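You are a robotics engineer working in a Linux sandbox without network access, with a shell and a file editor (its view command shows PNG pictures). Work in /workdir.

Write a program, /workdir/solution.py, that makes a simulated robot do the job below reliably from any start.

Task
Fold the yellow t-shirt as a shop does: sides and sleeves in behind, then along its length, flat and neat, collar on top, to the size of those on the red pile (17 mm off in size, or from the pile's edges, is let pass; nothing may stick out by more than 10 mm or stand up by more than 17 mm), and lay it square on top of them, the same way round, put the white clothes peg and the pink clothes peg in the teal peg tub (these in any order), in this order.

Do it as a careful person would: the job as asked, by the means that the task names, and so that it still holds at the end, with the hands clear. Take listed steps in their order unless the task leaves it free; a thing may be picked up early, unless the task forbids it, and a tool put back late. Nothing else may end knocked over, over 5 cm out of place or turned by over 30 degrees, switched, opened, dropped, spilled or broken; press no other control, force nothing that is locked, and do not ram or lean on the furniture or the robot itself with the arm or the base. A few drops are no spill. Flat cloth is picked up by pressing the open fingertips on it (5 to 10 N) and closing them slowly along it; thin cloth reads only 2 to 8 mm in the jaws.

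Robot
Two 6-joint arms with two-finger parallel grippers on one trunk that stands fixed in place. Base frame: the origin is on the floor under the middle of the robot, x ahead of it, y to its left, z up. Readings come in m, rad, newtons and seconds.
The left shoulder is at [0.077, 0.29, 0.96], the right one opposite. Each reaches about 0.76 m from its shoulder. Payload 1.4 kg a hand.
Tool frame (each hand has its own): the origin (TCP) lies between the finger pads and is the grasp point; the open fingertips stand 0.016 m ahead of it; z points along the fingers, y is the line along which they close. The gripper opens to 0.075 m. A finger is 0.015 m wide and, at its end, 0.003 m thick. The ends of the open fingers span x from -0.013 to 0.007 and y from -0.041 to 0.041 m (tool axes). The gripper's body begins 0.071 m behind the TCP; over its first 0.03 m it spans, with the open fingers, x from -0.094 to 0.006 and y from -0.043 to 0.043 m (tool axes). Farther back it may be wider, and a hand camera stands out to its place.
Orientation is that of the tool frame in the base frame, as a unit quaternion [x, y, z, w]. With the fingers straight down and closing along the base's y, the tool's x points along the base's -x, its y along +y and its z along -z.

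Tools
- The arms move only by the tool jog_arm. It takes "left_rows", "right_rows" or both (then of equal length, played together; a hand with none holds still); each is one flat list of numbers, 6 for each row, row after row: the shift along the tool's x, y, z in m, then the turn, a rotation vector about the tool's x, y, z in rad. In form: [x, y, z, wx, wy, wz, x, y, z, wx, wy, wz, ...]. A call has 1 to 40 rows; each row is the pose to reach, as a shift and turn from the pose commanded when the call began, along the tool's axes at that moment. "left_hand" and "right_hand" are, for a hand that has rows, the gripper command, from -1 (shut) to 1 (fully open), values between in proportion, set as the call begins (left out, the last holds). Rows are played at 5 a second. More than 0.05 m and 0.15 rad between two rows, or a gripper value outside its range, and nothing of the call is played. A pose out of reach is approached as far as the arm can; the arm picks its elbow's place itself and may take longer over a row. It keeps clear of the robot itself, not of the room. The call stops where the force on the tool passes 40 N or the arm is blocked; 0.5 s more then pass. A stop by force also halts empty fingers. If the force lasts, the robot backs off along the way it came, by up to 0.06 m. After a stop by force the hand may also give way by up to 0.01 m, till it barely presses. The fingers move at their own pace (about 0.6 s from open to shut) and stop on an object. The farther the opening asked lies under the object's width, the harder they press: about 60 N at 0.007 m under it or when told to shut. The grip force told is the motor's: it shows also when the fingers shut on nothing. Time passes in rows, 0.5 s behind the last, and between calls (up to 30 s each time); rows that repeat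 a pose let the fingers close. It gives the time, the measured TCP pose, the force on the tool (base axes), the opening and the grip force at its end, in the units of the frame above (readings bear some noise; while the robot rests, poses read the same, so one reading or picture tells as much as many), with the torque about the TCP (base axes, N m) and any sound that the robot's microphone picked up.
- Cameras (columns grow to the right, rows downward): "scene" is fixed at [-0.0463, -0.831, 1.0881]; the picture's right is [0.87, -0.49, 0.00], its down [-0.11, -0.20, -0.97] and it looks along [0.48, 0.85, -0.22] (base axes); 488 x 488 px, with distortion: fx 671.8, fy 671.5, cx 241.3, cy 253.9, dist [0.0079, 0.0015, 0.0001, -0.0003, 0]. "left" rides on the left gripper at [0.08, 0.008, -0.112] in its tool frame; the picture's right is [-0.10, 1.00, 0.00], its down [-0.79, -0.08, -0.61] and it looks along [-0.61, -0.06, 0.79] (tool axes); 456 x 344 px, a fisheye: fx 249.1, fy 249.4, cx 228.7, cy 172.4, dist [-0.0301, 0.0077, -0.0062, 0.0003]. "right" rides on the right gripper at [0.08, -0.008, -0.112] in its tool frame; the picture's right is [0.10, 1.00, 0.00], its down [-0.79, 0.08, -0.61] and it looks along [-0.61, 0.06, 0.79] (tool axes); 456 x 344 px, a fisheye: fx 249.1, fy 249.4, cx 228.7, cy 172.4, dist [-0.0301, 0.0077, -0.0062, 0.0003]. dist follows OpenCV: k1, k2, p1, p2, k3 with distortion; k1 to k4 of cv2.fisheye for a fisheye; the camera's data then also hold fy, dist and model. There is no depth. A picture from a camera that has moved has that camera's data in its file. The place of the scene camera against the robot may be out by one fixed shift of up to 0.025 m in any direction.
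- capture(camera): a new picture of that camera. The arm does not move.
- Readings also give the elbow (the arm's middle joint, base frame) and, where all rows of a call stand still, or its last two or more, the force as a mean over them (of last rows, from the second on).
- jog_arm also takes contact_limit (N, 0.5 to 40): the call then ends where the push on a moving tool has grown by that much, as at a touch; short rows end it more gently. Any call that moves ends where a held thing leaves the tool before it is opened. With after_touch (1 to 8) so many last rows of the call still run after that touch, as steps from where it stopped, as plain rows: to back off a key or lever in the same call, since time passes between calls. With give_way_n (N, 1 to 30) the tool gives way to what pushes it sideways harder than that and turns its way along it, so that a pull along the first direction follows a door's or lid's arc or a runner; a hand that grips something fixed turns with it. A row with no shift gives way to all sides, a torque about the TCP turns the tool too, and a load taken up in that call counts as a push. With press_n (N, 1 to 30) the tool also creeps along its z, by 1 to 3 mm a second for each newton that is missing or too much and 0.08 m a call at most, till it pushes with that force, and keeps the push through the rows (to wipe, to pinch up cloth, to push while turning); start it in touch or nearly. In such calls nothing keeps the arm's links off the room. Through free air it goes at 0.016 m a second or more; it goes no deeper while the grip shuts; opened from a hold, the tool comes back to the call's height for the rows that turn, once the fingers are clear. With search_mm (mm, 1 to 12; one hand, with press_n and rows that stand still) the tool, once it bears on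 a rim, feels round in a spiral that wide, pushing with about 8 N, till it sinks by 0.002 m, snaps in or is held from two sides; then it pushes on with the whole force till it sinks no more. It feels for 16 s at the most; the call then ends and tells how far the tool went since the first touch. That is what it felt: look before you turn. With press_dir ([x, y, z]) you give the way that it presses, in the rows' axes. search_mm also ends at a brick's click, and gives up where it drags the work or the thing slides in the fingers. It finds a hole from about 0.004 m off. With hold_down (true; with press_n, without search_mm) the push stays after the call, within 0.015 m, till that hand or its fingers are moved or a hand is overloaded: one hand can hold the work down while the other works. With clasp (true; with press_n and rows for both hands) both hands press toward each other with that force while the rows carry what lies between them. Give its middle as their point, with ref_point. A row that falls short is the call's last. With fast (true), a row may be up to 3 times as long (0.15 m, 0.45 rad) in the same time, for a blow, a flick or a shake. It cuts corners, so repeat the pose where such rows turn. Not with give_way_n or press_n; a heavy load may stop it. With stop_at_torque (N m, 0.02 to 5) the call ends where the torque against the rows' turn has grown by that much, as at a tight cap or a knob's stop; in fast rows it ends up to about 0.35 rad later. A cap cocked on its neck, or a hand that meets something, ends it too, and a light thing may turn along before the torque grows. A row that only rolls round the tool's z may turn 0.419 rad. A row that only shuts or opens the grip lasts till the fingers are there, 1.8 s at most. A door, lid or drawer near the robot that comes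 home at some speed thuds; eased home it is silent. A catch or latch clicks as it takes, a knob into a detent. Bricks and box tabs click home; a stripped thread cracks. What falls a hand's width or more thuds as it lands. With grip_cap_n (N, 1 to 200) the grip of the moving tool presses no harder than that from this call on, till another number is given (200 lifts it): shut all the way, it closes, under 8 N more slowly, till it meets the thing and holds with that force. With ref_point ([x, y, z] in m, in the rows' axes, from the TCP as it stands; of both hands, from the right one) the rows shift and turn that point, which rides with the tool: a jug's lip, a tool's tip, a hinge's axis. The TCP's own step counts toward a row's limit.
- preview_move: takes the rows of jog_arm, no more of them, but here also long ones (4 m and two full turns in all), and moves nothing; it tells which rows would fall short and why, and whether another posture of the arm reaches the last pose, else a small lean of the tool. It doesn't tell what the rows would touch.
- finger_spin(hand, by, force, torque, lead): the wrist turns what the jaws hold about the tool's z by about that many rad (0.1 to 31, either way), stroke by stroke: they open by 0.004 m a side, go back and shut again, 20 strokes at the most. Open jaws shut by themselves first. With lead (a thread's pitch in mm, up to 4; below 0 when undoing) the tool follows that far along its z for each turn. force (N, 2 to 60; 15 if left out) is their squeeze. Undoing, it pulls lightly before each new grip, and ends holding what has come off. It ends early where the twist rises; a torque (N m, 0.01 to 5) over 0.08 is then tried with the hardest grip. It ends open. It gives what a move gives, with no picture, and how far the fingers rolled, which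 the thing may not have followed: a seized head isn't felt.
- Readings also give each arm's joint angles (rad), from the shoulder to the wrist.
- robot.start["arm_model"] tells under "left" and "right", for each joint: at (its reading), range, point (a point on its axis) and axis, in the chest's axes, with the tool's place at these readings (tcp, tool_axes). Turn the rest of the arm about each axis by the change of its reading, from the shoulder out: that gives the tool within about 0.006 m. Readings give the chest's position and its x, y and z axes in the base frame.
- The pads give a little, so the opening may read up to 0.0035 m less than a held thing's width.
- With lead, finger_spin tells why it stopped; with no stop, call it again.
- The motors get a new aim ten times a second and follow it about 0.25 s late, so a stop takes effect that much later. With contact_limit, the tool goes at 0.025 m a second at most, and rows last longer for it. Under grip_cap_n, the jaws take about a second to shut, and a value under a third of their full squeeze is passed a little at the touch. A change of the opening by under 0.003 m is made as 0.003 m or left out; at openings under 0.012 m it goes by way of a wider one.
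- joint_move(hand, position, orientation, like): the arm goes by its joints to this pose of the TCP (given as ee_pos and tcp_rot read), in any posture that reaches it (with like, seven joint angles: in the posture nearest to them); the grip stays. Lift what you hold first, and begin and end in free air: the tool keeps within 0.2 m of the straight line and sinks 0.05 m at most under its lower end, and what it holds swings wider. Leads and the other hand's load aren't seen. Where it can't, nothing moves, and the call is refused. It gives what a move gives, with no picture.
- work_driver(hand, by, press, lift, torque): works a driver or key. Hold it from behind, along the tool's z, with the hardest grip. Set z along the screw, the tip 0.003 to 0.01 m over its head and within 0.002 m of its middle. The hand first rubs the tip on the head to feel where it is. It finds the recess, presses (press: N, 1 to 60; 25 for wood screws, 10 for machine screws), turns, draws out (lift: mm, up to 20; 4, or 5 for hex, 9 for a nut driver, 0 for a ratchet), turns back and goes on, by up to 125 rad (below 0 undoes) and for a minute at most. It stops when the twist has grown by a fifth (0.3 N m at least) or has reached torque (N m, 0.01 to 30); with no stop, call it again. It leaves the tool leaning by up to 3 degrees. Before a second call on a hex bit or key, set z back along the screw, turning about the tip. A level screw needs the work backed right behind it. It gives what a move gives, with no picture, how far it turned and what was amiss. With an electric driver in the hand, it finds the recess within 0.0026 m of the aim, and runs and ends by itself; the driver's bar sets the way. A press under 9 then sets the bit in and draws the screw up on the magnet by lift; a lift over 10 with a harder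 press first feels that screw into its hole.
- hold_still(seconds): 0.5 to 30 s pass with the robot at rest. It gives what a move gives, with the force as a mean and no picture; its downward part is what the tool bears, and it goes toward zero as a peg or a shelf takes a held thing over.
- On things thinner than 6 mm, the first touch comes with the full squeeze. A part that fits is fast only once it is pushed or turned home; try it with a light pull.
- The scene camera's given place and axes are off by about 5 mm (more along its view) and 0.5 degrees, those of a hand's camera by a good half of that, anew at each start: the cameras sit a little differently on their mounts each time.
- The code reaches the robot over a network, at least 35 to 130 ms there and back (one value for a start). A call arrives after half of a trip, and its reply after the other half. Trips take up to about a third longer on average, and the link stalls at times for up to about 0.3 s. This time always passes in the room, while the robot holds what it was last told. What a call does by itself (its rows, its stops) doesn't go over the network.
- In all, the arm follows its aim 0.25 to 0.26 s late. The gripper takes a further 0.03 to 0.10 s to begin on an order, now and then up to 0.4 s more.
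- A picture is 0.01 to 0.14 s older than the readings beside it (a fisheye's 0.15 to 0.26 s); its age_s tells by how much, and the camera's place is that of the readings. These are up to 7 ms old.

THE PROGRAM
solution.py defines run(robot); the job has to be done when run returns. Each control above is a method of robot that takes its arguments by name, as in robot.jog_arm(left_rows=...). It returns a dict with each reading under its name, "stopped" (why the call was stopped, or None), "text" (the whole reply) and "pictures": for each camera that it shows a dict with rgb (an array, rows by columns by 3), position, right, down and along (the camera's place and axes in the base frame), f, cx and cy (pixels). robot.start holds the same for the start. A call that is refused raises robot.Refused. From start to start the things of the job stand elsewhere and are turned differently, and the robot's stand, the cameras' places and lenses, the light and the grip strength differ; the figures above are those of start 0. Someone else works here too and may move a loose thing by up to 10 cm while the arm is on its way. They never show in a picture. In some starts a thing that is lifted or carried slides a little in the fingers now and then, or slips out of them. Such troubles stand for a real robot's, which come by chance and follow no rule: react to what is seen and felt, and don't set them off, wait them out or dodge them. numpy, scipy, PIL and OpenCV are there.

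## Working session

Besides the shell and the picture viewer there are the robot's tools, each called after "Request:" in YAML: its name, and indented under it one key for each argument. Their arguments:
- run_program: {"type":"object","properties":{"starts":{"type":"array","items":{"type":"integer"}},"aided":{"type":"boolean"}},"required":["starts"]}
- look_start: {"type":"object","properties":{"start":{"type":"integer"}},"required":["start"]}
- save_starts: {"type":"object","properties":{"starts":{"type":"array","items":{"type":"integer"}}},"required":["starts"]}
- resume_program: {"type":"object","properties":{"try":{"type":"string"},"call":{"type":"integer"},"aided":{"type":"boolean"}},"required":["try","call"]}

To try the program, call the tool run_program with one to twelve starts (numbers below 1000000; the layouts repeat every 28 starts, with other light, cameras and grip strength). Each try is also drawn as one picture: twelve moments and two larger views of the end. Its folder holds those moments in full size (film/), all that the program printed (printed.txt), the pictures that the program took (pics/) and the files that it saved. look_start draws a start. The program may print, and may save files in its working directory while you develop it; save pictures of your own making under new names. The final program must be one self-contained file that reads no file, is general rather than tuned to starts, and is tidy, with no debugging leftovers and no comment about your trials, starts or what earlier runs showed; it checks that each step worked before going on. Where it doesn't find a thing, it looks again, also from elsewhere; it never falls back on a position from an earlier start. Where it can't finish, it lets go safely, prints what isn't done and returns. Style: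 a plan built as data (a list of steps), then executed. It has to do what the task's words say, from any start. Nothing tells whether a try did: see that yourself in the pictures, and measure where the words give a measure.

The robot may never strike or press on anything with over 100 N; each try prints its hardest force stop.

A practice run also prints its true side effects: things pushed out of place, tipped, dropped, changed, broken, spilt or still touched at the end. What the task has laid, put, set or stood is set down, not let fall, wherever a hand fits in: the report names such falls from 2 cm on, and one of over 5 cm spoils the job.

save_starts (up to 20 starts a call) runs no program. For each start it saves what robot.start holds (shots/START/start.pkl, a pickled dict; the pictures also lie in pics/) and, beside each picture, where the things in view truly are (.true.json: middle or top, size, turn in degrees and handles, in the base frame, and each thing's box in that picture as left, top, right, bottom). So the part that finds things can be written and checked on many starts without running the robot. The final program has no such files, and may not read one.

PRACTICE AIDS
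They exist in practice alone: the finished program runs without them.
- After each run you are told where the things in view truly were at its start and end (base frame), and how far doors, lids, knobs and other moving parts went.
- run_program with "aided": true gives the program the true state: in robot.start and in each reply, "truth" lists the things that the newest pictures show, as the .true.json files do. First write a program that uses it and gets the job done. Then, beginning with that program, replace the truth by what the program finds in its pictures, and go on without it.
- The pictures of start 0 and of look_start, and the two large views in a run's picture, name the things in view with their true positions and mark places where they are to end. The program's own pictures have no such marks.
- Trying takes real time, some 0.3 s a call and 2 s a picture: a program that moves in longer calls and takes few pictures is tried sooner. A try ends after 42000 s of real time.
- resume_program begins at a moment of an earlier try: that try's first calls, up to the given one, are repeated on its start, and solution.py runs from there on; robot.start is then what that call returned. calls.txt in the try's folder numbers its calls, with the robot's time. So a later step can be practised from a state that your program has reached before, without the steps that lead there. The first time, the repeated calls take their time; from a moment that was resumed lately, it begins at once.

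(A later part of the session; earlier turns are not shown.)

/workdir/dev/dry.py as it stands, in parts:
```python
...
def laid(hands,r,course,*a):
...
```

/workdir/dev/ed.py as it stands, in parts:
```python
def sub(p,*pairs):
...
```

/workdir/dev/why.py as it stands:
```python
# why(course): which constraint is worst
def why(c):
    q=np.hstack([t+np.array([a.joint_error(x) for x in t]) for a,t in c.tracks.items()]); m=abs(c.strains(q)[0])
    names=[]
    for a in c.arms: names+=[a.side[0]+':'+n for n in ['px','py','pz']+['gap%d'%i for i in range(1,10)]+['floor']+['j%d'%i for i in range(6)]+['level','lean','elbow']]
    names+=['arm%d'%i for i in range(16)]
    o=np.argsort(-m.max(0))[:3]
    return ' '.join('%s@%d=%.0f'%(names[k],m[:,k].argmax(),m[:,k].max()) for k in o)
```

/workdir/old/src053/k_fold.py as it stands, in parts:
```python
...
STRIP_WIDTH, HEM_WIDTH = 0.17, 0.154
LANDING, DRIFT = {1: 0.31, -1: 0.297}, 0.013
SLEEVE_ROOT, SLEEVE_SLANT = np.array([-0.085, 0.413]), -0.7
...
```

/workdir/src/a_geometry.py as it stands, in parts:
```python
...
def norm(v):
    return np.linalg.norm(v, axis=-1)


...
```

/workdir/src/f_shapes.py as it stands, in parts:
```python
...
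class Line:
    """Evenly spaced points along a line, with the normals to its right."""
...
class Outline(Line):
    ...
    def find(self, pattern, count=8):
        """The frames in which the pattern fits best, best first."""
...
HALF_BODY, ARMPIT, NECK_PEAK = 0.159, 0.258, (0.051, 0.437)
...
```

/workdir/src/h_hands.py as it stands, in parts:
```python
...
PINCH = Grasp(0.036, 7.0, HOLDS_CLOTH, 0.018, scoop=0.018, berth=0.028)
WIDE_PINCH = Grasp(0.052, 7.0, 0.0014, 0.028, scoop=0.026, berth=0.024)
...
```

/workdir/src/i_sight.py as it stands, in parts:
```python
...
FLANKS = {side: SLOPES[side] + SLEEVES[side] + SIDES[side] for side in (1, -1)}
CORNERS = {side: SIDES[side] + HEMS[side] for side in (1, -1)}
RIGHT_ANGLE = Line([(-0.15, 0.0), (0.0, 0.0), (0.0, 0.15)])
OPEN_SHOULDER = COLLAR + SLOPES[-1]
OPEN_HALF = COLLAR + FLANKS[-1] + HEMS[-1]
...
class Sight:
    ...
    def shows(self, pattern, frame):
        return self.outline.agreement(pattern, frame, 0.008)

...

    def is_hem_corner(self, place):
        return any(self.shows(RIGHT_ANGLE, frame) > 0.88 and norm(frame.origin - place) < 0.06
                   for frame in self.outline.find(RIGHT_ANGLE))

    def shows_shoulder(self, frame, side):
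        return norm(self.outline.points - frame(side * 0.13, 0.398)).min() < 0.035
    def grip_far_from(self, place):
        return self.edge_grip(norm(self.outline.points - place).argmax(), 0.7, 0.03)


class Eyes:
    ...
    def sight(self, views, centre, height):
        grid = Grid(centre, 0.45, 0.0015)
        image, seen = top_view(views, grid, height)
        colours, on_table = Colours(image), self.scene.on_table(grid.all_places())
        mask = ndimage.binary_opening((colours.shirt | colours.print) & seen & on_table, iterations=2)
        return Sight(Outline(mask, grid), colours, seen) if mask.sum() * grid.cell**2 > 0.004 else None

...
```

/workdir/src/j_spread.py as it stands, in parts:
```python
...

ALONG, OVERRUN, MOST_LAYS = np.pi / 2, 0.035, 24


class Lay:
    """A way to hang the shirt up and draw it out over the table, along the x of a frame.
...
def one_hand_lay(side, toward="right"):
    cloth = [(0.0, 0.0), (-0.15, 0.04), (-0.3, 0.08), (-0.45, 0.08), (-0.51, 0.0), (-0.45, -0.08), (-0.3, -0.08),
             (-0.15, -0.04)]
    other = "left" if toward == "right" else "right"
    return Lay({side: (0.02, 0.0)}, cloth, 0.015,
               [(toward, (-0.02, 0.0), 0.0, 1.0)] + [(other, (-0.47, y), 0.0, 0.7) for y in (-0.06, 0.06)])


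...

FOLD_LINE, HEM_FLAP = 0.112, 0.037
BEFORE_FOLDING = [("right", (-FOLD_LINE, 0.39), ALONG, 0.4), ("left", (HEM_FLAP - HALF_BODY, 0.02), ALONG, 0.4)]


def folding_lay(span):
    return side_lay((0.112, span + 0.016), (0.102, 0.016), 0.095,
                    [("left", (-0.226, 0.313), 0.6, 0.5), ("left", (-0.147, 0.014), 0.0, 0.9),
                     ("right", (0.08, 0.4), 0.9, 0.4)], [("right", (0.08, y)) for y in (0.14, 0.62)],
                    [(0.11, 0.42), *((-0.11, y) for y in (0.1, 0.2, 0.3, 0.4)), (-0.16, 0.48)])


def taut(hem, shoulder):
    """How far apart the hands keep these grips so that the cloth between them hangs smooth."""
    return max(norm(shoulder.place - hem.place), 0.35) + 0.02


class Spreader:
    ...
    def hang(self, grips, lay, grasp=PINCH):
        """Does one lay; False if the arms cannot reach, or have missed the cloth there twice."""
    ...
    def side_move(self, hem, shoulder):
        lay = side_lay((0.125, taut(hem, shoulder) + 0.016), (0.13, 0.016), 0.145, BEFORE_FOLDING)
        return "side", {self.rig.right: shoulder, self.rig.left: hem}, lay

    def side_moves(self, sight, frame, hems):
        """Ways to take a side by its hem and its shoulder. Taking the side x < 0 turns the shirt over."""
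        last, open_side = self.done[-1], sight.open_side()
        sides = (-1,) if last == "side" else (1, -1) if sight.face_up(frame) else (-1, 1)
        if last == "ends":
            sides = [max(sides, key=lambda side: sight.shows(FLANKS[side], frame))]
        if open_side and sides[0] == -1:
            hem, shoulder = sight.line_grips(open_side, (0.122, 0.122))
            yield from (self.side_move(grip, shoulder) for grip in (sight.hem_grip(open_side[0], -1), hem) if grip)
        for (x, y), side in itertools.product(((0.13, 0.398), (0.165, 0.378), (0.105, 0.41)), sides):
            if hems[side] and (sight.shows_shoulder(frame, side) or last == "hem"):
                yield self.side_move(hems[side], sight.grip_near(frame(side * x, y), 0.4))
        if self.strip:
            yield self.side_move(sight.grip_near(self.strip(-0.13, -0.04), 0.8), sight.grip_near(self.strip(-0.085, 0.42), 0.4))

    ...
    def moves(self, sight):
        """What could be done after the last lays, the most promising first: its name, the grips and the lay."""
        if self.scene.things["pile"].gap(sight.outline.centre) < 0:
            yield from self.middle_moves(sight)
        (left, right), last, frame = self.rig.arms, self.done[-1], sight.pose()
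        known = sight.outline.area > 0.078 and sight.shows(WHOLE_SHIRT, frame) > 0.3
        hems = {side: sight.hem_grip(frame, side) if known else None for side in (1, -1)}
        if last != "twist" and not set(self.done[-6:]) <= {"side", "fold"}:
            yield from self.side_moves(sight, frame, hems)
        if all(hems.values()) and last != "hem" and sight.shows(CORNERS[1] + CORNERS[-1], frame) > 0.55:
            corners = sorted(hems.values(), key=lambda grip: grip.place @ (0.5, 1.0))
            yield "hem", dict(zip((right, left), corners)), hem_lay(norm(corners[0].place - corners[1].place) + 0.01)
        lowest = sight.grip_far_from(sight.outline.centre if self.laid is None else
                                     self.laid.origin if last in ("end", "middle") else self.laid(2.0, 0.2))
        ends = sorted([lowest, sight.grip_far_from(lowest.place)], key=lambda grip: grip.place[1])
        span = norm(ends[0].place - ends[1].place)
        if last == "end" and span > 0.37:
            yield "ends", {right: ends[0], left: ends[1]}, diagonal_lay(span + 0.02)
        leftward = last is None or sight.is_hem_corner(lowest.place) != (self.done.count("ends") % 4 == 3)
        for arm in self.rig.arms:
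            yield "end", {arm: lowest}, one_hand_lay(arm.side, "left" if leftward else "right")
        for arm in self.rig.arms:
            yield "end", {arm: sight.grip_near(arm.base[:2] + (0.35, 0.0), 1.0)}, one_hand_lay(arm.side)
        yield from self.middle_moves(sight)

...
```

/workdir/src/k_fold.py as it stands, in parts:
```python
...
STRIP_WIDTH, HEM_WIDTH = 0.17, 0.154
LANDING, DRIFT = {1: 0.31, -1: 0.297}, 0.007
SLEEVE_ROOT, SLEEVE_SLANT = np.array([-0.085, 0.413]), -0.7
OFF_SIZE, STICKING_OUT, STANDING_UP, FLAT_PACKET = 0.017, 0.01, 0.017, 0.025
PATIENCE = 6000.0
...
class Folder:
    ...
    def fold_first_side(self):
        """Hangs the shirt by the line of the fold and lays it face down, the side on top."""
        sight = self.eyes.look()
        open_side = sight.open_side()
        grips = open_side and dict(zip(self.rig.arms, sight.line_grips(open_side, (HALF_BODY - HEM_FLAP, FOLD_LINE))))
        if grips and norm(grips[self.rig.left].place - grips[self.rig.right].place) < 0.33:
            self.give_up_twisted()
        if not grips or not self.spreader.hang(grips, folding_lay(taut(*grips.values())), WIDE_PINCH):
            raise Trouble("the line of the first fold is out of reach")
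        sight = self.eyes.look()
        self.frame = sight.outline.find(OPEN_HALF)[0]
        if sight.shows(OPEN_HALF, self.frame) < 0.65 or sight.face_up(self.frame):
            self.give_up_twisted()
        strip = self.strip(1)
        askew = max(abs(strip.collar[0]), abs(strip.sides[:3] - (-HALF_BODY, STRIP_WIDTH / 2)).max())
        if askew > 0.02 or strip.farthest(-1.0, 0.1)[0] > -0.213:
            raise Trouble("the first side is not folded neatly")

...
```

View /workdir/pics/tmp.png

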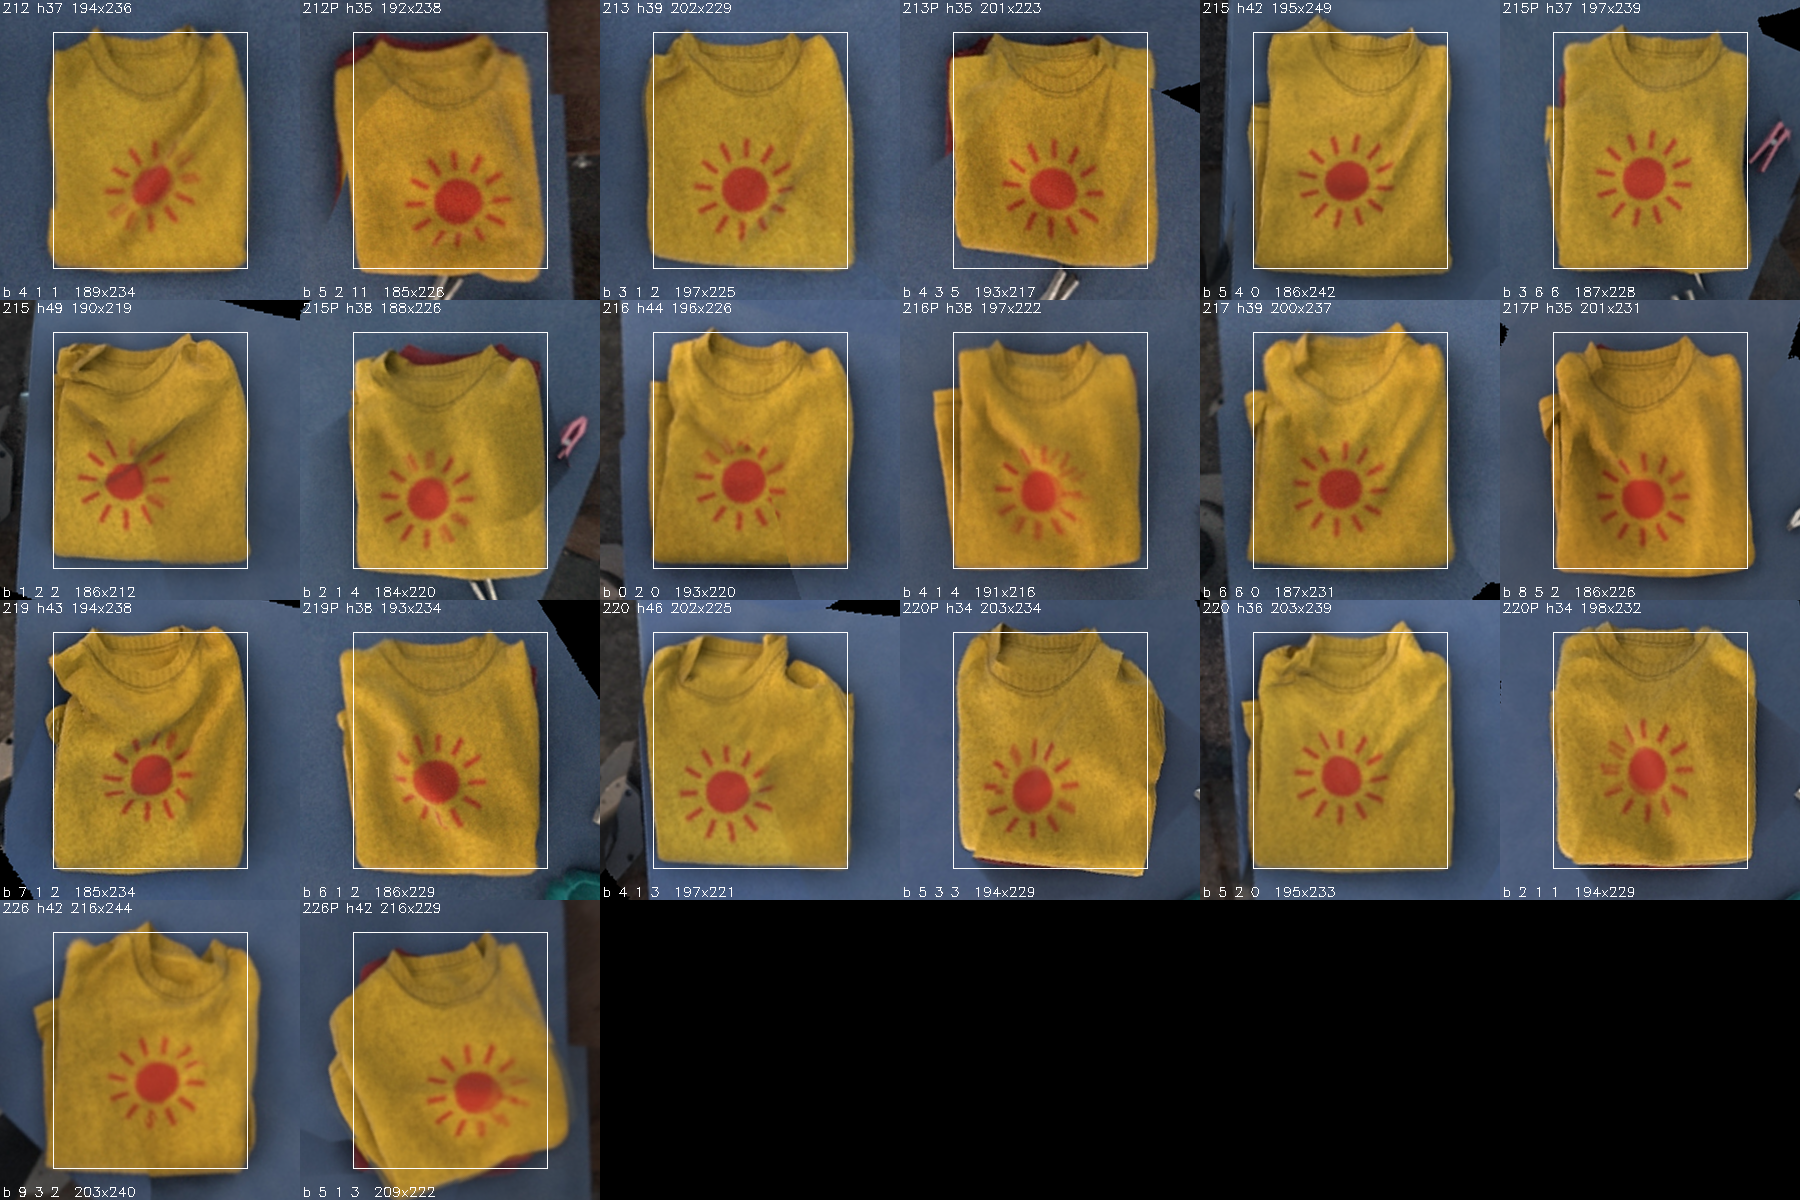

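```bash
cd /workdir && cat dev/ed.py && cat > /tmp/e.py <<'EOF'
exec(open('dev/ed.py').read())
sub('src/i', 'RIGHT_ANGLE = Line([(-0.15, 0.0), (0.0, 0.0), (0.0, 0.15)])\n', '',
    '''    def is_hem_corner(self, place):
        return any(self.shows(RIGHT_ANGLE, frame) > 0.88 and norm(frame.origin - place) < 0.06
                   for frame in self.outline.find(RIGHT_ANGLE))

''', '''    def plainer_side(self, frame):
        return max(FLANKS, key=lambda side: self.shows(FLANKS[side], frame))

''')
sub('src/j', 'sides = [max(sides, key=lambda side: sight.shows(FLANKS[side], frame))]', 'sides = [sight.plainer_side(frame)]',
    '''        lowest = sight.grip_far_from(sight.outline.centre if self.laid is None else
                                     self.laid.origin if last in ("end", "middle") else self.laid(2.0, 0.2))
''', '''        lowest = sight.grip_far_from(sight.outline.centre if self.laid is None else self.laid(HUNG_FROM[last]))
''',
    '''        leftward = last is None or sight.is_hem_corner(lowest.place) != (self.done.count("ends") % 4 == 3)
        for arm in self.rig.arms:
            yield "end", {arm: lowest}, one_hand_lay(arm.side, "left" if leftward else "right")
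''', '''        corner = last in ("ends", "hem") and hems[sight.plainer_side(frame)]
        for grip, toward in ((corner, "left"), (lowest, "left" if last in ("end", "ends", "middle") else "right")):
            yield from (("end", {arm: grip}, one_hand_lay(arm.side, toward)) for arm in self.rig.arms if grip)
''',
    'ALONG, OVERRUN, MOST_LAYS = np.pi / 2, 0.035, 24\n', '''ALONG, OVERRUN, MOST_LAYS = np.pi / 2, 0.035, 24
HUNG_FROM = {"end": (0.0, 0.0), "middle": (0.0, 0.0), "ends": (2.0, 0.2), "hem": (2.0, 0.2),
             "side": (0.8, -0.3), "fold": (0.8, -0.3), "twist": (0.8, -0.3)}
''',
    '(0.13, 0.016), 0.145, BEFORE_FOLDING)', '(0.13, 0.016), 0.145, *BEFORE_FOLDING)',
    '''FOLD_LINE, HEM_FLAP = 0.112, 0.037
BEFORE_FOLDING = [("right", (-FOLD_LINE, 0.39), ALONG, 0.4), ("left", (HEM_FLAP - HALF_BODY, 0.02), ALONG, 0.4)]
''', '''FOLD_LINE, HEM_FLAP = 0.112, 0.039
BEFORE_FOLDING = ([("right", (-FOLD_LINE, 0.39), ALONG, 0.4), ("left", (HEM_FLAP - HALF_BODY, 0.02), ALONG, 0.4)], [],
                  [(-FOLD_LINE, 0.475)])
''')
sub('src/k', '{1: 0.31, -1: 0.297}, 0.007', '{1: 0.31, -1: 0.297}, 0.01', '0.017, 0.01, 0.017, 0.025', '0.017, 0.01, 0.017, 0.026',
    '''        if not grips or not self.spreader.hang(grips, folding_lay(taut(*grips.values())), WIDE_PINCH):
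''', '''        if not grips or not any(self.spreader.hang(grips, folding_lay(taut(*grips.values())), grasp)
                                for grasp in (WIDE_PINCH, PINCH)):
''')
EOF
python3 /tmp/e.py; grep -n "is_hem_corner\|RIGHT_ANGLE" -r src dev/spy*.py; cat dev/mock.py | head -60
```

```text
def sub(p,*pairs):
    import glob
    p=glob.glob('/workdir/'+p+'*')[0]; s=open(p).read()
    for a,b in zip(pairs[::2],pairs[1::2]):
        if isinstance(a,tuple): i=s.index(a[0]); j=s.index(a[1],i) if a[1] else len(s); s=s[:i]+b+s[j:]
        else:
            assert a in s,(p,a); s=s.replace(a,b)
    open(p,'w').write(s)
# dry run of the planning with ideal cloth: python3 dev/mock.py layouts...
exec(open('/workdir/dev/off.py').read())
import time
exec(open('/workdir/dev/why.py').read())
def play(s,tracks,jaws=None,push=0.,settle=0):
    for a,t in tracks.items(): a.aim=a.read=a.command=np.array(t[-1]); a.in_step=True; a.width=.007
    return True
Rig.grip=lambda s,j,*a: [setattr(x,'width',0) for x in j]
Rig.play=play; Rig.allows=lambda s,t: True
LOG=[]
_c=Course.__init__
def ci(s,*a):
    _c(s,*a)
    if s.grasp: LOG.append(''.join(a.side[0] for a in s.arms)+('%.0f'%s.fault if s.sound else '!(%s)'%why(s))); Course.last=s
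Course.__init__=ci
HALF=[(0,0),(.159,0),(.159,.258),*CUFF,(.21,.343),(.173,.373),SHOULDER_END]+HALF_COLLAR
FULL=np.array(HALF+mirrored(HALF)); RECT=np.array([(-.094,-.115),(.094,-.115),(.094,.095),(.05,.115),(-.05,.115),(-.094,.095)])
def sight_of(P,up=None):
    g=Grid(P.mean(0),.4,.0015); m=cv2.fillPoly(np.zeros((g.size,g.size),np.uint8),[g.pixels(P).round().astype(np.int32)],1)
    s=Sight.__new__(Sight); s.outline=Outline(m,g); s.print=np.zeros((0,2)) if up is None else np.tile(up,(1000,1)); return s
def report(n):
    print(n,' '.join(LOG[:2]+LOG[2:][-1:]),end=' | '); LOG.clear()
def fr(f): return '(%.2f %.2f %.0f)'%(*f.origin,np.degrees(wrap(f.turn)))
def draw(P,col): cv2.polylines(IM,[G.pixels(P).round().astype(np.int32)],True,col)
def to_packet(n):
    global sc,rig,l,r,hands,eyes,sp,fo,IM,G
    sc=scene_of(n); rig=sc.rig; l,r=rig.arms; hands=Hands(rig,sc); eyes=Eyes(rig,sc); sp=Spreader(rig,sc,hands,eyes,None); fo=Folder(rig,sc,hands,eyes,sp)
    for p in PEGS: sc.things.pop(p,None)
    G=Grid((.45,.2),.62,.0035); IM=draw_scene(sc,G); cv2.putText(IM,str(n),(5,20),0,.7,(255,255,255),2)
    sp.hang({l:Grip(sc.shirt.mean(0),0,1)},one_hand_lay('left')); report('R'+fr(sp.laid)); f=sp.laid
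    sp.hang({r:Grip(f(-.02,0),f.turn,.7),l:Grip(f(-.47,0),f.turn,.7)},diagonal_lay(.47)); report('C'+fr(sp.laid)); f=sp.laid
    sp.hang({r:Grip(f(-.28,.09),f.turn+.8,.8),l:Grip(f(-.28,.38),f.turn-.8,.8)},hem_lay(.29)); report('M'+fr(sp.laid)); m=sp.laid
    sp.hang({r:Grip(m(-.37,.12),m.turn-.3,.4),l:Grip(m(-.02,.14),m.turn-2.3,.8)},side_lay((.125,.388),(.149,.01),.15,BEFORE_FOLDING)); report('N')
    sp.hang({r:Grip(f(-.28,.23),f.turn+.5,.4),l:Grip(f(0,.47),f.turn,.8)},side_lay((.125,.388),(.149,.01),.15,BEFORE_FOLDING)); report('D'+fr(sp.laid)); f=sp.laid
    f0=f; draw(f0(FULL),(0,255,255))
    shapes=iter([lambda:f0(FULL)]+[lambda:sp.laid(FULL.clip(-1,[.093,1]))]*4+[lambda:sp.laid(FULL.clip([-.09,-1],[.093,1]))]*2)
    eyes.look=lambda *a: sight_of(next(shapes)())
    def measure(e,h): fo.sight=sight_of(e(RECT)); fo.packet=Packet(fo.sight.outline,e.turn); draw(e(RECT),(255,255,255))
    fo.measure=measure
    fo.fold_first_side(); draw(sp.laid(FULL.clip(-1,[.093,1])),(255,255,0)); report('F'+fr(sp.laid)); fo.fold_second_side(); fo.fold_second_sleeve(); report('G'); fo.fold_length(); report('H'+fr(fo.packet.frame))
    pickle.dump((fo.packet.frame.origin,fo.packet.frame.turn),open('/workdir/dev/scene/p%d.pk'%n,'wb'))
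if __name__=='__main__':
  IMS=[]
  for n in map(int,sys.argv[1:]):
    t=time.time(); print('\n',n,end=': ')
    try: to_packet(n)
    except Trouble as e: report('TROUBLE '+str(e))
    print('%.0fs'%(time.time()-t),end=''); IMS.append(IM)
  save('tmp',tile(IMS,4))
```

```bash
cd /workdir && cat src/e_*.py
```

```text
# ---------------------------------------------------------------- planning the arms' postures

BALLS = np.array([0.02, 0.03, 0.03, 0.05, 0.038, 0.027, 0.016, 0.048, 0.046, 0.06, 0.048, 0.045, 0.05, 0.04, 0.04, 0.04])
TRANSIT_ROWS, HOVER_HEIGHTS, HOVER_ASIDE = 7, (0.085, 0.05, 0.025, 0.01), (0.06, 0.025, 0.0, 0.0)
TOUCH_ROW = TRANSIT_ROWS + len(HOVER_HEIGHTS)
OPEN_ROW, HOLD_ROW = TOUCH_ROW + 1, TOUCH_ROW + 2


def bodies(base, q):
    """For many postures at once: the fingertips, the tool's y and z axes, and the centres of the arm's BALLS."""
    swing, lift, bend, tilt, yaw, roll = np.moveaxis(q[..., None], -2, 0)
    out = np.concatenate([np.cos(swing), np.sin(swing), 0 * swing], -1)
    side = out[..., [1, 0, 2]] * [-1, 1, 0]

    def ray(angle):
        return np.sin(angle) * out + np.cos(angle) * UP

    elbow = base + SHOULDER * out + UPPER_ARM * ray(lift)
    knuckle = elbow + FOREARM * ray(lift + bend + FOREARM_BEND)
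    back, ahead, under = -ray(lift + bend), ray(lift + bend + tilt), ray(lift + bend + tilt + np.pi / 2)
    wrist = knuckle + WRIST * ahead
    across, z = np.cos(yaw) * side + np.sin(yaw) * ahead, np.cos(yaw) * ahead - np.sin(yaw) * side
    x, y = np.cos(roll) * under + np.sin(roll) * across, np.cos(roll) * across - np.sin(roll) * under
    tip = wrist + TIP[0] * x + TIP[2] * z
    roots = tip - 0.03 * x - 0.07 * z
    return tip, y, z, np.stack([
        tip - 0.008 * x - 0.035 * z, roots + 0.033 * y, roots - 0.033 * y, wrist + 0.082 * z, wrist + 0.04 * z,
        tip + 0.08 * x - 0.13 * z, tip + 0.035 * x - 0.13 * z, wrist, wrist - 0.045 * under, knuckle,
        knuckle + 0.08 * back, knuckle + 0.16 * back, knuckle + 0.24 * back,
        *(base + share * (elbow - base) for share in (0.25, 0.5, 0.75))], -2)


class Block:
    """An upright box that the arms keep clear of."""

    def __init__(self, centre, turn, half, top):
        self.centre, self.turn, self.half, self.top = np.asarray(centre, float), turn, np.asarray(half, float), top

    def beyond(self, places):
        return abs((np.asarray(places)[..., :2] - self.centre) @ rot_z(self.turn)[:2, :2]) - self.half

    def gap(self, places):
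        """Signed distance of places (x, y) or points (x, y, z)."""
        over = self.beyond(places)
        if np.shape(places)[-1] == 3:
            over = np.concatenate([over, places[..., 2:] - self.top], -1)
        return norm(np.maximum(over, 0)) + np.minimum(over.max(-1), 0)


TRUNK = [Block((0.0, 0.0), 0.0, (0.158, 0.445), 0.897), Block((0.0, 0.0), 0.0, (0.03, 0.03), 2.0)]


class Grasp:
    """How the open fingers take hold, and the `least` that they then hold.

    They touch down with `force`, `slide` on over the table, and shut while the hand moves on by `scoop`. To let go they
    open by `release`. The hand gives other things a `berth`.
    """

    def __init__(self, opening, force, least, release, scoop=0.0, slide=0.0, berth=0.012):
        self.opening, self.force, self.least, self.release = opening, force, least, release
        self.scoop, self.slide, self.berth = scoop, slide, berth


class Way:
    """Where a hand's fingertips are to be row by row, the direction in which they close, and their lean that way.

    `twist`, `tilt` and `slack` say by how much the closing, the pointing and the place may comfortably be off.
    """

    def __init__(self, places, closing, twist, lean=0.0, tilt=0.8, slack=0.001):
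        self.places = np.array(places, float)
        self.closing, self.twist, self.lean, self.tilt, self.slack = (np.broadcast_to(v, len(self.places)).astype(float)
                                                                      for v in (closing, twist, lean, tilt, slack))
        self.pointing = np.c_[(heading(self.closing) * np.sin(self.lean)).T, -np.cos(self.lean)]

    @classmethod
    def like(cls, places, tool, slack):
        """A way on which the hand keeps this orientation."""
        way = cls(places, angle_of(np.cross(UP, tool[:, 0]) if abs(tool[2, 1]) > 0.7 else tool[:, 1]), 0.2, 0.0, 0.3, slack)
        way.pointing[:] = tool[:, 2]
        return way

    def with_approach(self, grasp, side):
        """The way with an approach before it that comes down from the arm's own `side`."""
        first, inward = np.r_[np.zeros(HOLD_ROW, int), :len(self.places)], heading(self.closing[0])
        way = Way(*(v[first] for v in (self.places, self.closing, self.twist, self.lean, self.tilt, self.slack)))
        way.places[:HOLD_ROW] -= grasp.scoop * np.r_[inward * np.cos(self.lean[0]), np.sin(self.lean[0])]
        way.places[:OPEN_ROW, :2] -= grasp.slide * inward
        way.places[:TOUCH_ROW, 2] += np.r_[[0.15] * TRANSIT_ROWS, HOVER_HEIGHTS]
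        way.places[TRANSIT_ROWS:TOUCH_ROW, 1] += side * np.array(HOVER_ASIDE)
        way.slack[TRANSIT_ROWS:TOUCH_ROW] += 0.2 * np.array(HOVER_ASIDE)
        way.twist[:TRANSIT_ROWS] = way.tilt[:TRANSIT_ROWS] = way.slack[:TRANSIT_ROWS] = 9.0
        return way


class Course:
    """Joint tracks along the hands' ways that keep within the joints' ranges and clear of everything.

    With a `grasp`, they begin with the approach that it needs.
    """

    def __init__(self, ways, blocks, grasp=None):
        self.arms, self.blocks, self.grasp = list(ways), blocks, grasp
        self.ways = [way.with_approach(grasp, arm.sign * (len(ways) - 1)) if grasp else way for arm, way in ways.items()]
        self.length, self.row = len(self.ways[0].places), HOLD_ROW if grasp else 0
        rows = np.arange(self.length)[:, None]
        self.transit = (rows < TRANSIT_ROWS) & bool(grasp)
        self.berth = np.r_[0.012, 0.012, [grasp.berth if grasp else 0.012] * 7] + 0.02 * self.transit
        self.level = (rows == TOUCH_ROW) & bool(grasp and not grasp.slide)
        self.pressing = self.level & bool(grasp and grasp.force)
        self.start = np.concatenate([arm.aim + arm.joint_error(arm.aim) for arm in self.arms])
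        self.idle = [bodies(arm.partner.base, arm.partner.aim)[3] for arm in self.arms]
        guesses = itertools.product(*(self.guesses(arm, way) for arm, way in zip(self.arms, self.ways)))
        rough = min((self.improve(np.hstack(guess), 7) for guess in guesses), key=lambda result: result[0])
        self.cost, q = self.improve(rough[1], 25)
        jumps = np.diff(q[self.row:], axis=0, prepend=q[[self.row]] if grasp else self.start[None])
        self.fault = max(abs(self.strains(q)[0]).max(), abs(jumps).max() / 0.12)
        self.sound = self.fault < 5
        self.tracks = {arm: np.array([row - arm.joint_error(row) for row in q[:, 6 * i:6 * i + 6]])
                       for i, arm in enumerate(self.arms)}

    def part(self, rows):
        return {arm: np.array([np.interp(rows, np.arange(self.length), joint) for joint in track.T]).T
                for arm, track in self.tracks.items()}

    def guesses(self, arm, way):
        bearings = np.unwrap([arm.bearing(p) for p in way.places])
        rolls = np.unwrap(bearings + np.pi / 2 - way.closing, period=np.pi) * (way.twist.min() < 3)
        wanted = (rolls.max() + rolls.min()) / 2 if self.grasp else rolls[0] - arm.aim[5]
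        rolls -= np.pi * np.round(wanted / np.pi)
        other = rolls - np.pi * np.sign(rolls.mean() + 1e-9)
        leans = np.clip((arm.distance(way.places) - 0.42) * 3, 0, 1.3) + 3 * np.maximum(way.places[:, 2] - 0.95, 0)
        options = [rolls] + [other] * bool(self.grasp and abs(other).max() < 2.4)
        if way.lean.min() > 1.2:
            sides = (-1, 1) if self.grasp else np.sign(arm.aimed_pose()[1][2:, 1])
            bearings, leans, options = way.closing, way.lean, np.outer(sides, np.full(self.length, np.pi / 2))
        if not self.grasp:
            yield np.tile(arm.aim, (self.length, 1))
        for option in options:
            q = np.array([inverse(arm.base, p, tool_frame(bearing, min(lean, 1.7), roll))
                          for p, bearing, lean, roll in zip(way.places, bearings, leans, np.clip(option, -1.9, 1.9))])
            if self.grasp:
                q[:TRANSIT_ROWS] = np.linspace(arm.aim, q[0], TRANSIT_ROWS + 1)[1:]
            yield np.clip(q, JOINT_LOW + 0.1, JOINT_HIGH)

    def strains(self, q):
        """What must hold and what is only wished for, each scaled so that 1 is slight."""
        musts, wishes, balls = [], [], []
        for i, (arm, way) in enumerate(zip(self.arms, self.ways)):
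            joints = q[..., 6 * i:6 * i + 6]
            read = joints - arm.error[:6]
            tip, y, z, centres = bodies(arm.base + arm.error[22:25], joints)
            balls.append(np.stack([centres, bodies(arm.base, read)[3]]))
            hand = balls[-1][..., 1:10, :]
            gaps = [block.gap(hand[0]) - self.berth for block in self.blocks] + [block.gap(hand[1]) - 0.032 for block in TRUNK]
            gaps = np.min(gaps + [hand[0][..., 2] - TABLE - 0.002, norm(hand[1] - arm.base) - 0.082], 0) - BALLS[1:10]
            musts += [(tip - way.places) / way.slack[:, None], np.minimum(gaps, 0) / 0.002,
                      np.maximum(TABLE + 0.1 - tip[..., 2:], 0) * self.transit / 0.005,
                      (read - np.clip(read, JOINT_LOW, JOINT_HIGH)) / 0.005, y[..., 2:] * self.level / 0.015,
                      np.maximum(z[..., 2:] + 0.69, 0) * self.pressing / 0.01,
                      np.maximum(0.85 - read[..., 2:3], 0) * self.pressing / 0.06]
            astray = y[..., 0] * np.sin(way.closing) - y[..., 1] * np.cos(way.closing)
            wishes += [np.stack([astray, 0.7 * (y * way.pointing).sum(-1)], -1) / way.twist[:, None],
                       (z - way.pointing) / way.tilt[:, None], np.maximum(1.2 - read[..., 2:3], 0) / 0.35]
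        one, other = (balls + self.idle)[:2]
        gaps = (norm(one[..., None, :] - other[..., None, :, :]) - BALLS - BALLS[:, None]).min((0, -1))
        musts.append(np.maximum(0.028 + 0.05 * self.transit - gaps, 0) / 0.002)
        wishes.append(np.maximum(0.06 - gaps, 0) / 0.03)
        return np.concatenate(musts, -1), np.concatenate(wishes, -1)

    def improve(self, q, rounds):
        """Damped Gauss-Newton on the strains and on the tracks' roughness."""
        count, width = q.shape
        stiffness, damping = 0.2**-2, 30.0

        def cost_of(track):
            steps = np.diff(track, axis=0, prepend=self.start[None])
            return sum((part**2).sum() for part in self.strains(track)) + stiffness * (steps**2).sum()

        cost = cost_of(q)
        for _ in range(rounds):
            strain = np.concatenate(self.strains(q + 1e-5 * np.eye(width + 1, width, -1)[:, None]), -1)
            change = ((strain[1:] - strain[0]) * 1e5).transpose(1, 0, 2)
            steps = np.diff(q, axis=0, prepend=self.start[None], append=q[-1:])
            slope = (change @ strain[0][..., None])[..., 0] - stiffness * np.diff(steps, axis=0)
            squares, bands = change @ change.transpose(0, 2, 1), np.zeros((width + 1, count, width))
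            for k in range(width):
                bands[k, :, :width - k] = np.diagonal(squares, k, 1, 2)
            bands[width] = -stiffness
            diagonal = bands[0] + stiffness * np.r_[[2] * (count - 1), 1][:, None]
            for _ in range(6):
                bands[0] = diagonal + damping
                trial = q - solveh_banded(bands.reshape(width + 1, -1), slope.ravel(), lower=True).reshape(q.shape)
                gain = cost - cost_of(trial)
                damping *= 0.4 if gain > 0 else 8
                if gain > 0:
                    q, cost = trial, cost - gain
                    break
            if gain < 0.02:
                break
        return cost, q
```

```bash
cd /workdir && cat dev/off.py dev/build.sh; cat dev/spyshirt.py | cut -c1-260; grep -n "of reach" -B14 runs/054_start229/log.txt | cut -c1-200 | tail -30; ls /tmp/*.py | head -30
```

```text
# offline access to the sources and to saved looks
import glob,pickle,os,sys
exec(''.join(open(f).read() for f in sorted(glob.glob('/workdir/src/[a-y]_*.py'))))
def save(name, img): cv2.imwrite('/workdir/pics/'+name + '.png', np.clip(img[..., ::-1], 0, 255).astype(np.uint8))
_S=pickle.load(open('/workdir/shots/0/start.pkl','rb'))
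ARMS={s:Arm(s,_S) for s in ('left','right')}
def views_of(look):
    out=[]
    for t in look['views']:
        v=View(ARMS[t[0]],t[1] if t[1].ndim==3 else cv2.imdecode(t[1],1)[...,::-1]); v.position,v.axes,v.shut=t[2:5]; out.append(v)
    return out
def looks(run): return pickle.load(open(glob.glob('/workdir/runs/'+run.rstrip('/')+'/looks.pkl')[0],'rb'))
def survey_of(n):
    D=pickle.load(open('/workdir/dev/sv/%d.pkl'%n,'rb'))
    for s,e in zip(('left','right'),D['errors']): ARMS[s]=Arm(s,D['start']); ARMS[s].error=e
    return D
def tile(ims,cols):
    ims=list(ims)
    while len(ims)%cols: ims.append(0*ims[0])
    return np.vstack([np.hstack(ims[i:i+cols]) for i in range(0,len(ims),cols)])
class _Robot: start=_S
_RIG=[]
def scene_of(n):
    if not _RIG: _RIG.append(Rig(_Robot))
    sc=Scene(_RIG[0]); D = pickle.load(open('/workdir/dev/scene/%d.pkl' % n, 'rb')); sc.rig.left.error, sc.rig.right.error = D['errors']; sc.survey.table, sc.survey.places, sc.shirt = D['table'], D['places'], disc(D['heap'], .17)
    sc.pile = Frame(*D['pile']); sc.things = {k: Block(**b) for k, b in D['things'].items()}
    for a in sc.rig.arms: a.aim=a.rest_joints()
    return sc
def draw_scene(sc,g):
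    P=g.all_places(); im=np.zeros(P.shape[:2]+(3,),np.uint8); im[sc.survey.margin(P)>0]=(60,80,110)
    for k,b in list(sc.things.items())+[('t',TRUNK[0])]: im[b.gap(P)<0]={'pile':(190,50,50),'tub':(0,150,130)}.get(k,(130,130,130))
    for a in sc.rig.arms: cv2.circle(im,tuple(g.pixels(a.base).astype(int)),int(.65/g.cell),(0,160,0))
    return im
def sight_at(look,h=None):
    g=Grid(look['c'],.4,.0015); im,seen=top_view(views_of(look),g,look['h'] if h is None else h); c=Colours(im); s=Sight(Outline(ndimage.binary_opening(c.shirt&seen,iterations=2),g),c,seen); s.im=im; s.g=g; return s
#!/bin/bash
# usage: build.sh extra files ; smoke-tests up to the first robot call
cd /workdir; cat src/[a-y]_*.py dev/hooks.py "$@" > solution.py; mkdir -p /tmp/sm_start0; cd /tmp/sm_start0
python3 - <<'P'
import runpy,pickle
class R:
    start=pickle.load(open('/workdir/shots/0/start.pkl','rb')); Refused=KeyError
    def __getattr__(s,n): print('smoke ok',n); raise SystemExit
runpy.run_path('/workdir/solution.py')['run'](R())
print(open('log.txt').read()[-900:])
P
STORE = []; WALL = 2000; LAST = [None]
def keys(sc):
    T = SPY.truth
    if 'yellow t-shirt' not in T: return None
    if 'folded red t-shirt' not in T: return None
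    if 'shift' not in vars(SPY):
        SPY.turn = np.mean([a.error[0] for a in sc.rig.arms]); SPY.shift = sc.pile.origin - rot_z(SPY.turn)[:2, :2] @ np.array(T['folded red t-shirt']['centre'][:2])
    t = T['yellow t-shirt']; return np.array(t['own_corners'] + [t['neck'], t['centre']]) @ rot_z(SPY.turn).T + np.r_[SPY.shift, -TABLE]
_tv = top_view
def top_view(views, grid, height):
    r = _tv(views, grid, height); top_view.last = (views, grid, height, r[0]); return r
NOTE = ['']
def _look(eyes, sight, *a):
    if LAST[0] is top_view.last[0][0].rgb: return
    LAST[0] = top_view.last[0][0].rgb
    if time.time() - SPY.t0 > WALL and NOTE[0] in ('end', 'ends', 'middle', 'side', 'hem'): raise KeyboardInterrupt
    views, g, h, img = top_view.last; K = keys(eyes.scene); img = img.copy(); o = sight.outline
    STORE.append(dict(views=pack(views), K=K, c=o.centre, h=h, note=NOTE[0], truth=dict(SPY.truth))); pickle.dump(STORE, open('looks.pkl', 'wb')); n = len(STORE)
    text = '%d/%d %s' % (START, n, NOTE[0])
    if K is not None:
        for i, k in enumerate(K[:5]):
            u = tuple(g.pixels(k).astype(int)); cv2.circle(img, u, 2, (255, 0, 0), -1); cv2.putText(img, 'hHsSn'[i], u, 0, .6, (255, 0, 0), 1)
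        text += ' h%.0f' % (1000 * (SPY.truth['yellow t-shirt']['top_z'] - TABLE))
    mid = g.pixels((o.points.min(0) + o.points.max(0)) / 2); half = 190 if np.ptp(o.points, axis=0).max() > .33 else 120
    img = cv2.resize(cv2.getRectSubPix(img.clip(0, 255).astype(np.uint8), (2 * half, 2 * half), tuple(mid.tolist())), (380, 380), interpolation=cv2.INTER_CUBIC)
    cv2.putText(img, text, (5, 20), 0, .7, (255, 255, 255), 2); save('look%02d' % n, img); L('look', n, NOTE[0], round(o.area, 3), o.centre, text.split()[-1])
    if NOTE[0] in ('its_length', 'the_pile'):
        for cam in ('scene',) * (round(h, 3) in (.015, .057)): save('side%02d' % n, np.array(SPY.capture(camera=cam)['pictures'][cam]['rgb']))
        y, r = (SPY.truth.get(t) for t in ('yellow t-shirt', 'folded red t-shirt'))
        if y and r:
            f = Frame(r['centre'][:2], np.radians(r['yaw'])); f = Frame(f.origin, eyes.scene.pile.turn + wrap(f.turn - eyes.scene.pile.turn, np.pi))
            L('  truth', (f.local(np.array(y['corners'] + [y['neck'], y['centre']])[:, :2]) * 1000).round().astype(int).tolist())
watch(Eyes, 'look', _look)
watch(Sight, 'pose', lambda s, f: L('  pose', f.origin, round(f.turn % 6.283, 2), 'up' * bool(s.face_up(f)), [round(s.shows(p, f), 2).item() for p in (COLLAR, FLANKS[1], FLANKS[-1], BODY)]))
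_moves = Spreader.moves
def _m(s, *a):
    for m in _moves(s, *a): NOTE[0] = m[0]; L(' try', m[0], *[g.place for g in m[1].values()]); yield m
Spreader.moves = _m
watch(Lay, 'ways', lambda s, r, g, f, *a: L('  lay', f.origin, round(float(f.turn), 2)))
watch(Strip, '__init__', lambda s, r, *a: L('  strip', (s.sides.T * 1000).round().astype(int).tolist(), s.length, 'collar', s.collar, 'hem', s.farthest(-1, -1), 'tip', s.farthest(-1, .1), s.frame.origin, s.frame.turn))
watch(Packet, '__init__', lambda s, r, *a: L('  packet', s.size, s.frame.origin, s.frame.turn))
def MM(v): return (np.array(v) * 1000).round().astype(int).tolist()
watch(Packet, "__init__", lambda s, r, *a: L("  bulge", MM(s.bulge)))
_flaws = Inspector.flaws; NEVER = False
def flaws(s, p):
    P = s.scene.pile; rim = P.local(p.outline.points); F = list(_flaws(s, p)); y = SPY.truth.get('yellow t-shirt')
    L('  RESULT', MM(p.size), MM(p.bounds), MM(P.local(p.frame.origin)), round(wrap(p.frame.turn - P.turn), 3), 'rclf', MM(np.r_[rim.max(0), -rim.min(0)] - np.tile(FOLDED / 2, 2)), 'b', MM(p.bulge), 'h', MM(F[-1][1] * STANDING_UP + FLAT_PACKET), y and MM(y['to
    return F + [('DEV', 9)] * (NEVER and time.time() - SPY.t0 < WALL - 1200)
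Inspector.flaws = flaws
watch(Eyes, 'sight', lambda s, r, *a: setattr(Eyes, 'last', r))
watch(Stacker, 'watch', lambda s, f, a, *o: (Eyes.last and _look(s.eyes, Eyes.last)) or L(f is not o[-1],'  seen', MM(s.scene.pile.local(f.origin)), round(wrap(f.turn - s.scene.pile.turn), 3), 'hold', MM(f.local(a.aimed_pose()[0][:2])), 'hand', MM(s.scene.pile
def _haul(h, r, *a):
    P = h.scene.pile; L('  haul', h.arm.side[0], round(h.entry - ALONG, 2), 'cost %.1f' % h.cost, 'from', MM(P.local(h.places[0])), round(wrap(h.turns[0] - P.turn), 2), 'tw', (h.pointings - h.turns - h.entry)[[0, 12]].round(2), 'expect', MM(P.local(h.expected.
    w = r[h.arm]; STORE[-1]['haul'] = dict(places=P.local(w.places[:, :2]), point=w.closing - P.turn, turn=h.turns[0] - P.turn, entry=h.entry, pile=(P.origin, P.turn))
watch(Haul, 'ways', _haul)
_so = Hands.shake_off
def shake_off(s, a): L('  !! CLING', mm([a])); _so(s, a); L('  free')
Hands.shake_off = shake_off
_run, _plan = run, make_plan
def print(*a): L('PRINT', *a)
def make_plan(rig):
    plan = _plan(rig)
    for st in plan:
        def act(*a, st=st, f=st.action):
            L('STEP', st.name); NOTE[0] = '_'.join(st.name.split()[-2:]); f(*a)
            if f.__name__ in ('explore', 'clear_away'): keep_scene(getattr(f.__self__, 'scene', f.__self__))
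        st.action = act
    return plan
def run(robot):
    global SPY
    SPY = Spy(robot)
    try: _run(SPY)
    except KeyboardInterrupt: L('PRINT wall')
    except Exception: L('CRASH', traceback.format_exc()[-900:]); builtins.print('CRASH')
303-[3315|769|c458]   course rl 43 414807 248.8 r:py@42=249 r:px@42=83 r:pz@42=50
304-[3316|769|c458]   course rl 44 342882 230.9 r:py@43=231 r:px@43=79 r:pz@43=47
305-[3316|769|c458]   course rl 45 279074 213.0 r:py@44=213 r:px@44=75 r:pz@44=44
306-[3317|769|c458]   course rl 46 223286 195.3 r:py@45=195 r:px@45=70 r:pz@45=41
307-[3318|769|c458]   course rl 46 170323 177.6 r:py@45=178 r:px@45=66 r:pz@45=39
308-[3318|769|c458]   course rl 47 130655 160.0 r:py@46=160 r:px@46=61 r:pz@46=35
309-[3319|769|c458]   course rl 48 97496 142.6 r:py@47=143 r:px@47=57 r:pz@47=32
310-[3320|769|c458]   course rl 49 70542 125.4 r:py@48=125 r:px@48=52 r:pz@48=29
311-[3320|769|c458]   course rl 50 48655 108.5 r:py@49=108 r:px@49=47 r:pz@49=26
312-[3321|769|c458]   course rl 51 31930 91.9 r:py@50=92 r:px@50=40 r:pz@50=23
313-[3322|769|c458]   course rl 52 19568 75.6 r:py@51=76 r:px@51=34 r:pz@51=19
314-[3323|769|c458]   course rl 53 10791 59.5 r:py@52=59 r:px@52=27 r:pz@52=17
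315-[3323|769|c458]   course rl 53 5362 44.0 r:py@52=44 r:px@52=21 r:pz@52=12
316-[3324|769|c458]   course rl 54 2430 28.9 r:py@53=29 r:px@53=14 r:pz@53=9
317:[3324|769|c458] PRINT fold it along its length: the shirt is out of reach
/tmp/a.py
/tmp/b.py
/tmp/c.py
/tmp/d.py
/tmp/e.py
/tmp/e1.py
/tmp/e2.py
/tmp/e3.py
/tmp/ed1.py
/tmp/es.py
/tmp/es2.py
/tmp/f.py
/tmp/f3.py
/tmp/g.py
/tmp/h.py
/tmp/i.py
/tmp/l.py
/tmp/p.py
/tmp/pg.py
/tmp/r.py
/tmp/st.py
/tmp/t.py
/tmp/t1.py
/tmp/t2.py
/tmp/t3.py
/tmp/t4.py
/tmp/t5.py
```

```bash
cd /workdir && sed -n 280,303p runs/054_start229/log.txt | cut -c1-200; ls runs/054_start229 | grep -v look; ls -t /tmp/*.py | head -3; grep -ln "collar_ways" /tmp/*.py; grep -n "def keep_scene" -A4 dev/*.py | cut -c1-250
```

```text
[3154|712|c418]   follow True [1.9, 1.9] [[1.0, -3.0, -1.0], [2.0, 5.0, 7.0]]
[3154|712|c418]   open from [1.9, 1.9]
[3171|724|c427] look 19 first_side 0.11 [0.409, 0.475] h30
[3171|724|c427]   strip [[-172, -169, -169, -211, -221, -211], [98, 86, 79, 80, 88, 101]] 0.4285 collar [-0.0, 0.407] hem [-0.167, -0.003] tip [-0.219, 0.34] [0.364, 0.682] 3.1206
[3171|724|c427] STEP fold in the second side
[3171|724|c427]   strip [[-173, -170, -169, -212, -221, -212], [98, 87, 79, 79, 87, 101]] 0.4282 collar [-0.0, 0.407] hem [-0.167, -0.005] tip [-0.22, 0.337] [0.364, 0.682] 3.121
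[3172|726|c428]   course l 24 27 1.1 
[3192|732|c433]   pinch True [2.6] [[10.0, 3.0, 6.0]]
[3210|735|c434]   follow True [2.6] [[-2.0, -3.0, -1.0]]
[3210|735|c434]   open from [2.6]
[3222|738|c436] STEP fold in the second sleeve
[3227|745|c442] look 20 second_sleeve 0.085 [0.379, 0.464] h30
[3227|745|c442]   strip [[-83, -92, -101, -157, -185, -162], [94, 86, 83, 82, 84, 100]] 0.4335 collar [-0.004, 0.414] hem [-0.069, 0.001] tip [-0.185, 0.308] [0.363, 0.689] 3.1167
[3229|747|c443]   course l 27 27 1.1 
[3259|754|c448]   pinch True [3.3] [[5.0, 2.0, 3.0]]
[3292|757|c449]   follow True [3.3] [[-3.0, -1.0, -2.0]]
[3292|757|c449]   open from [3.3]
[3312|767|c457] look 21 second_sleeve 0.074 [0.364, 0.478] h56
[3312|767|c457]   strip [[-80, -88, -96, -96, -91, -84], [96, 88, 84, 85, 93, 108]] 0.4405 collar [0.007, 0.419] hem [-0.068, 0.001] tip [-0.081, 0.406] [0.366, 0.691] 3.1322
[3312|767|c457] STEP fold it along its length
[3312|767|c457]   strip [[-80, -88, -96, -96, -91, -84], [96, 89, 84, 85, 93, 108]] 0.4404 collar [0.007, 0.419] hem [-0.069, 0.002] tip [-0.081, 0.406] [0.366, 0.691] 3.1318
[3314|769|c458]   course lr 53 667 10.2 r:level@11=10 r:elbow@11=6 r:py@11=4
[3315|769|c458]   course lr 54 624 10.2 r:level@11=10 r:elbow@11=6 r:py@11=4
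[3315|769|c458]   course rl 43 414807 248.8 r:py@42=249 r:px@42=83 r:pz@42=50
calls.txt
film
film.png
log.txt
pics
printed.txt
solution.py
/tmp/e.py
/tmp/es2.py
/tmp/es.py
/tmp/ed1.py
/tmp/t1.py
dev/dry.py:8:def keep_scene(sc): pass
dev/dry.py-9-def play(s,tracks,jaws=None,push=0.,settle=0):
dev/dry.py-10-    for a,t in tracks.items(): a.aim=a.read=a.command=np.array(t[-1]); a.in_step=True; a.width=.0065; s.commands(a,t,np.broadcast_to(push,len(t)))
dev/dry.py-11-    return True
dev/dry.py-12-Rig.grip=lambda s,j,*a: [setattr(x,'width',0) for x in j]
--
dev/spyon.py:26:def keep_scene(sc):
dev/spyon.py-27-    sv = sc.survey; pickle.dump(dict(errors=[a.error for a in sc.rig.arms], table=sv.table, places=sv.places, heap=sc.shirt.mean(0), pile=(sc.pile.origin, sc.pile.turn), things={k: vars(b) for k, b in sc.things.items()}), open('/workd
dev/spyon.py-28-def load_scene(sc, n):
dev/spyon.py-29-    D = pickle.load(open('/workdir/dev/scene/%d.pkl' % n, 'rb')); sc.rig.left.error, sc.rig.right.error = D['errors']; sc.survey.table, sc.survey.places, sc.shirt = D['table'], D['places'], disc(D['heap'], .17)
dev/spyon.py-30-    sc.pile = Frame(*D['pile']); sc.things = {k: Block(**b) for k, b in D['things'].items()}
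```

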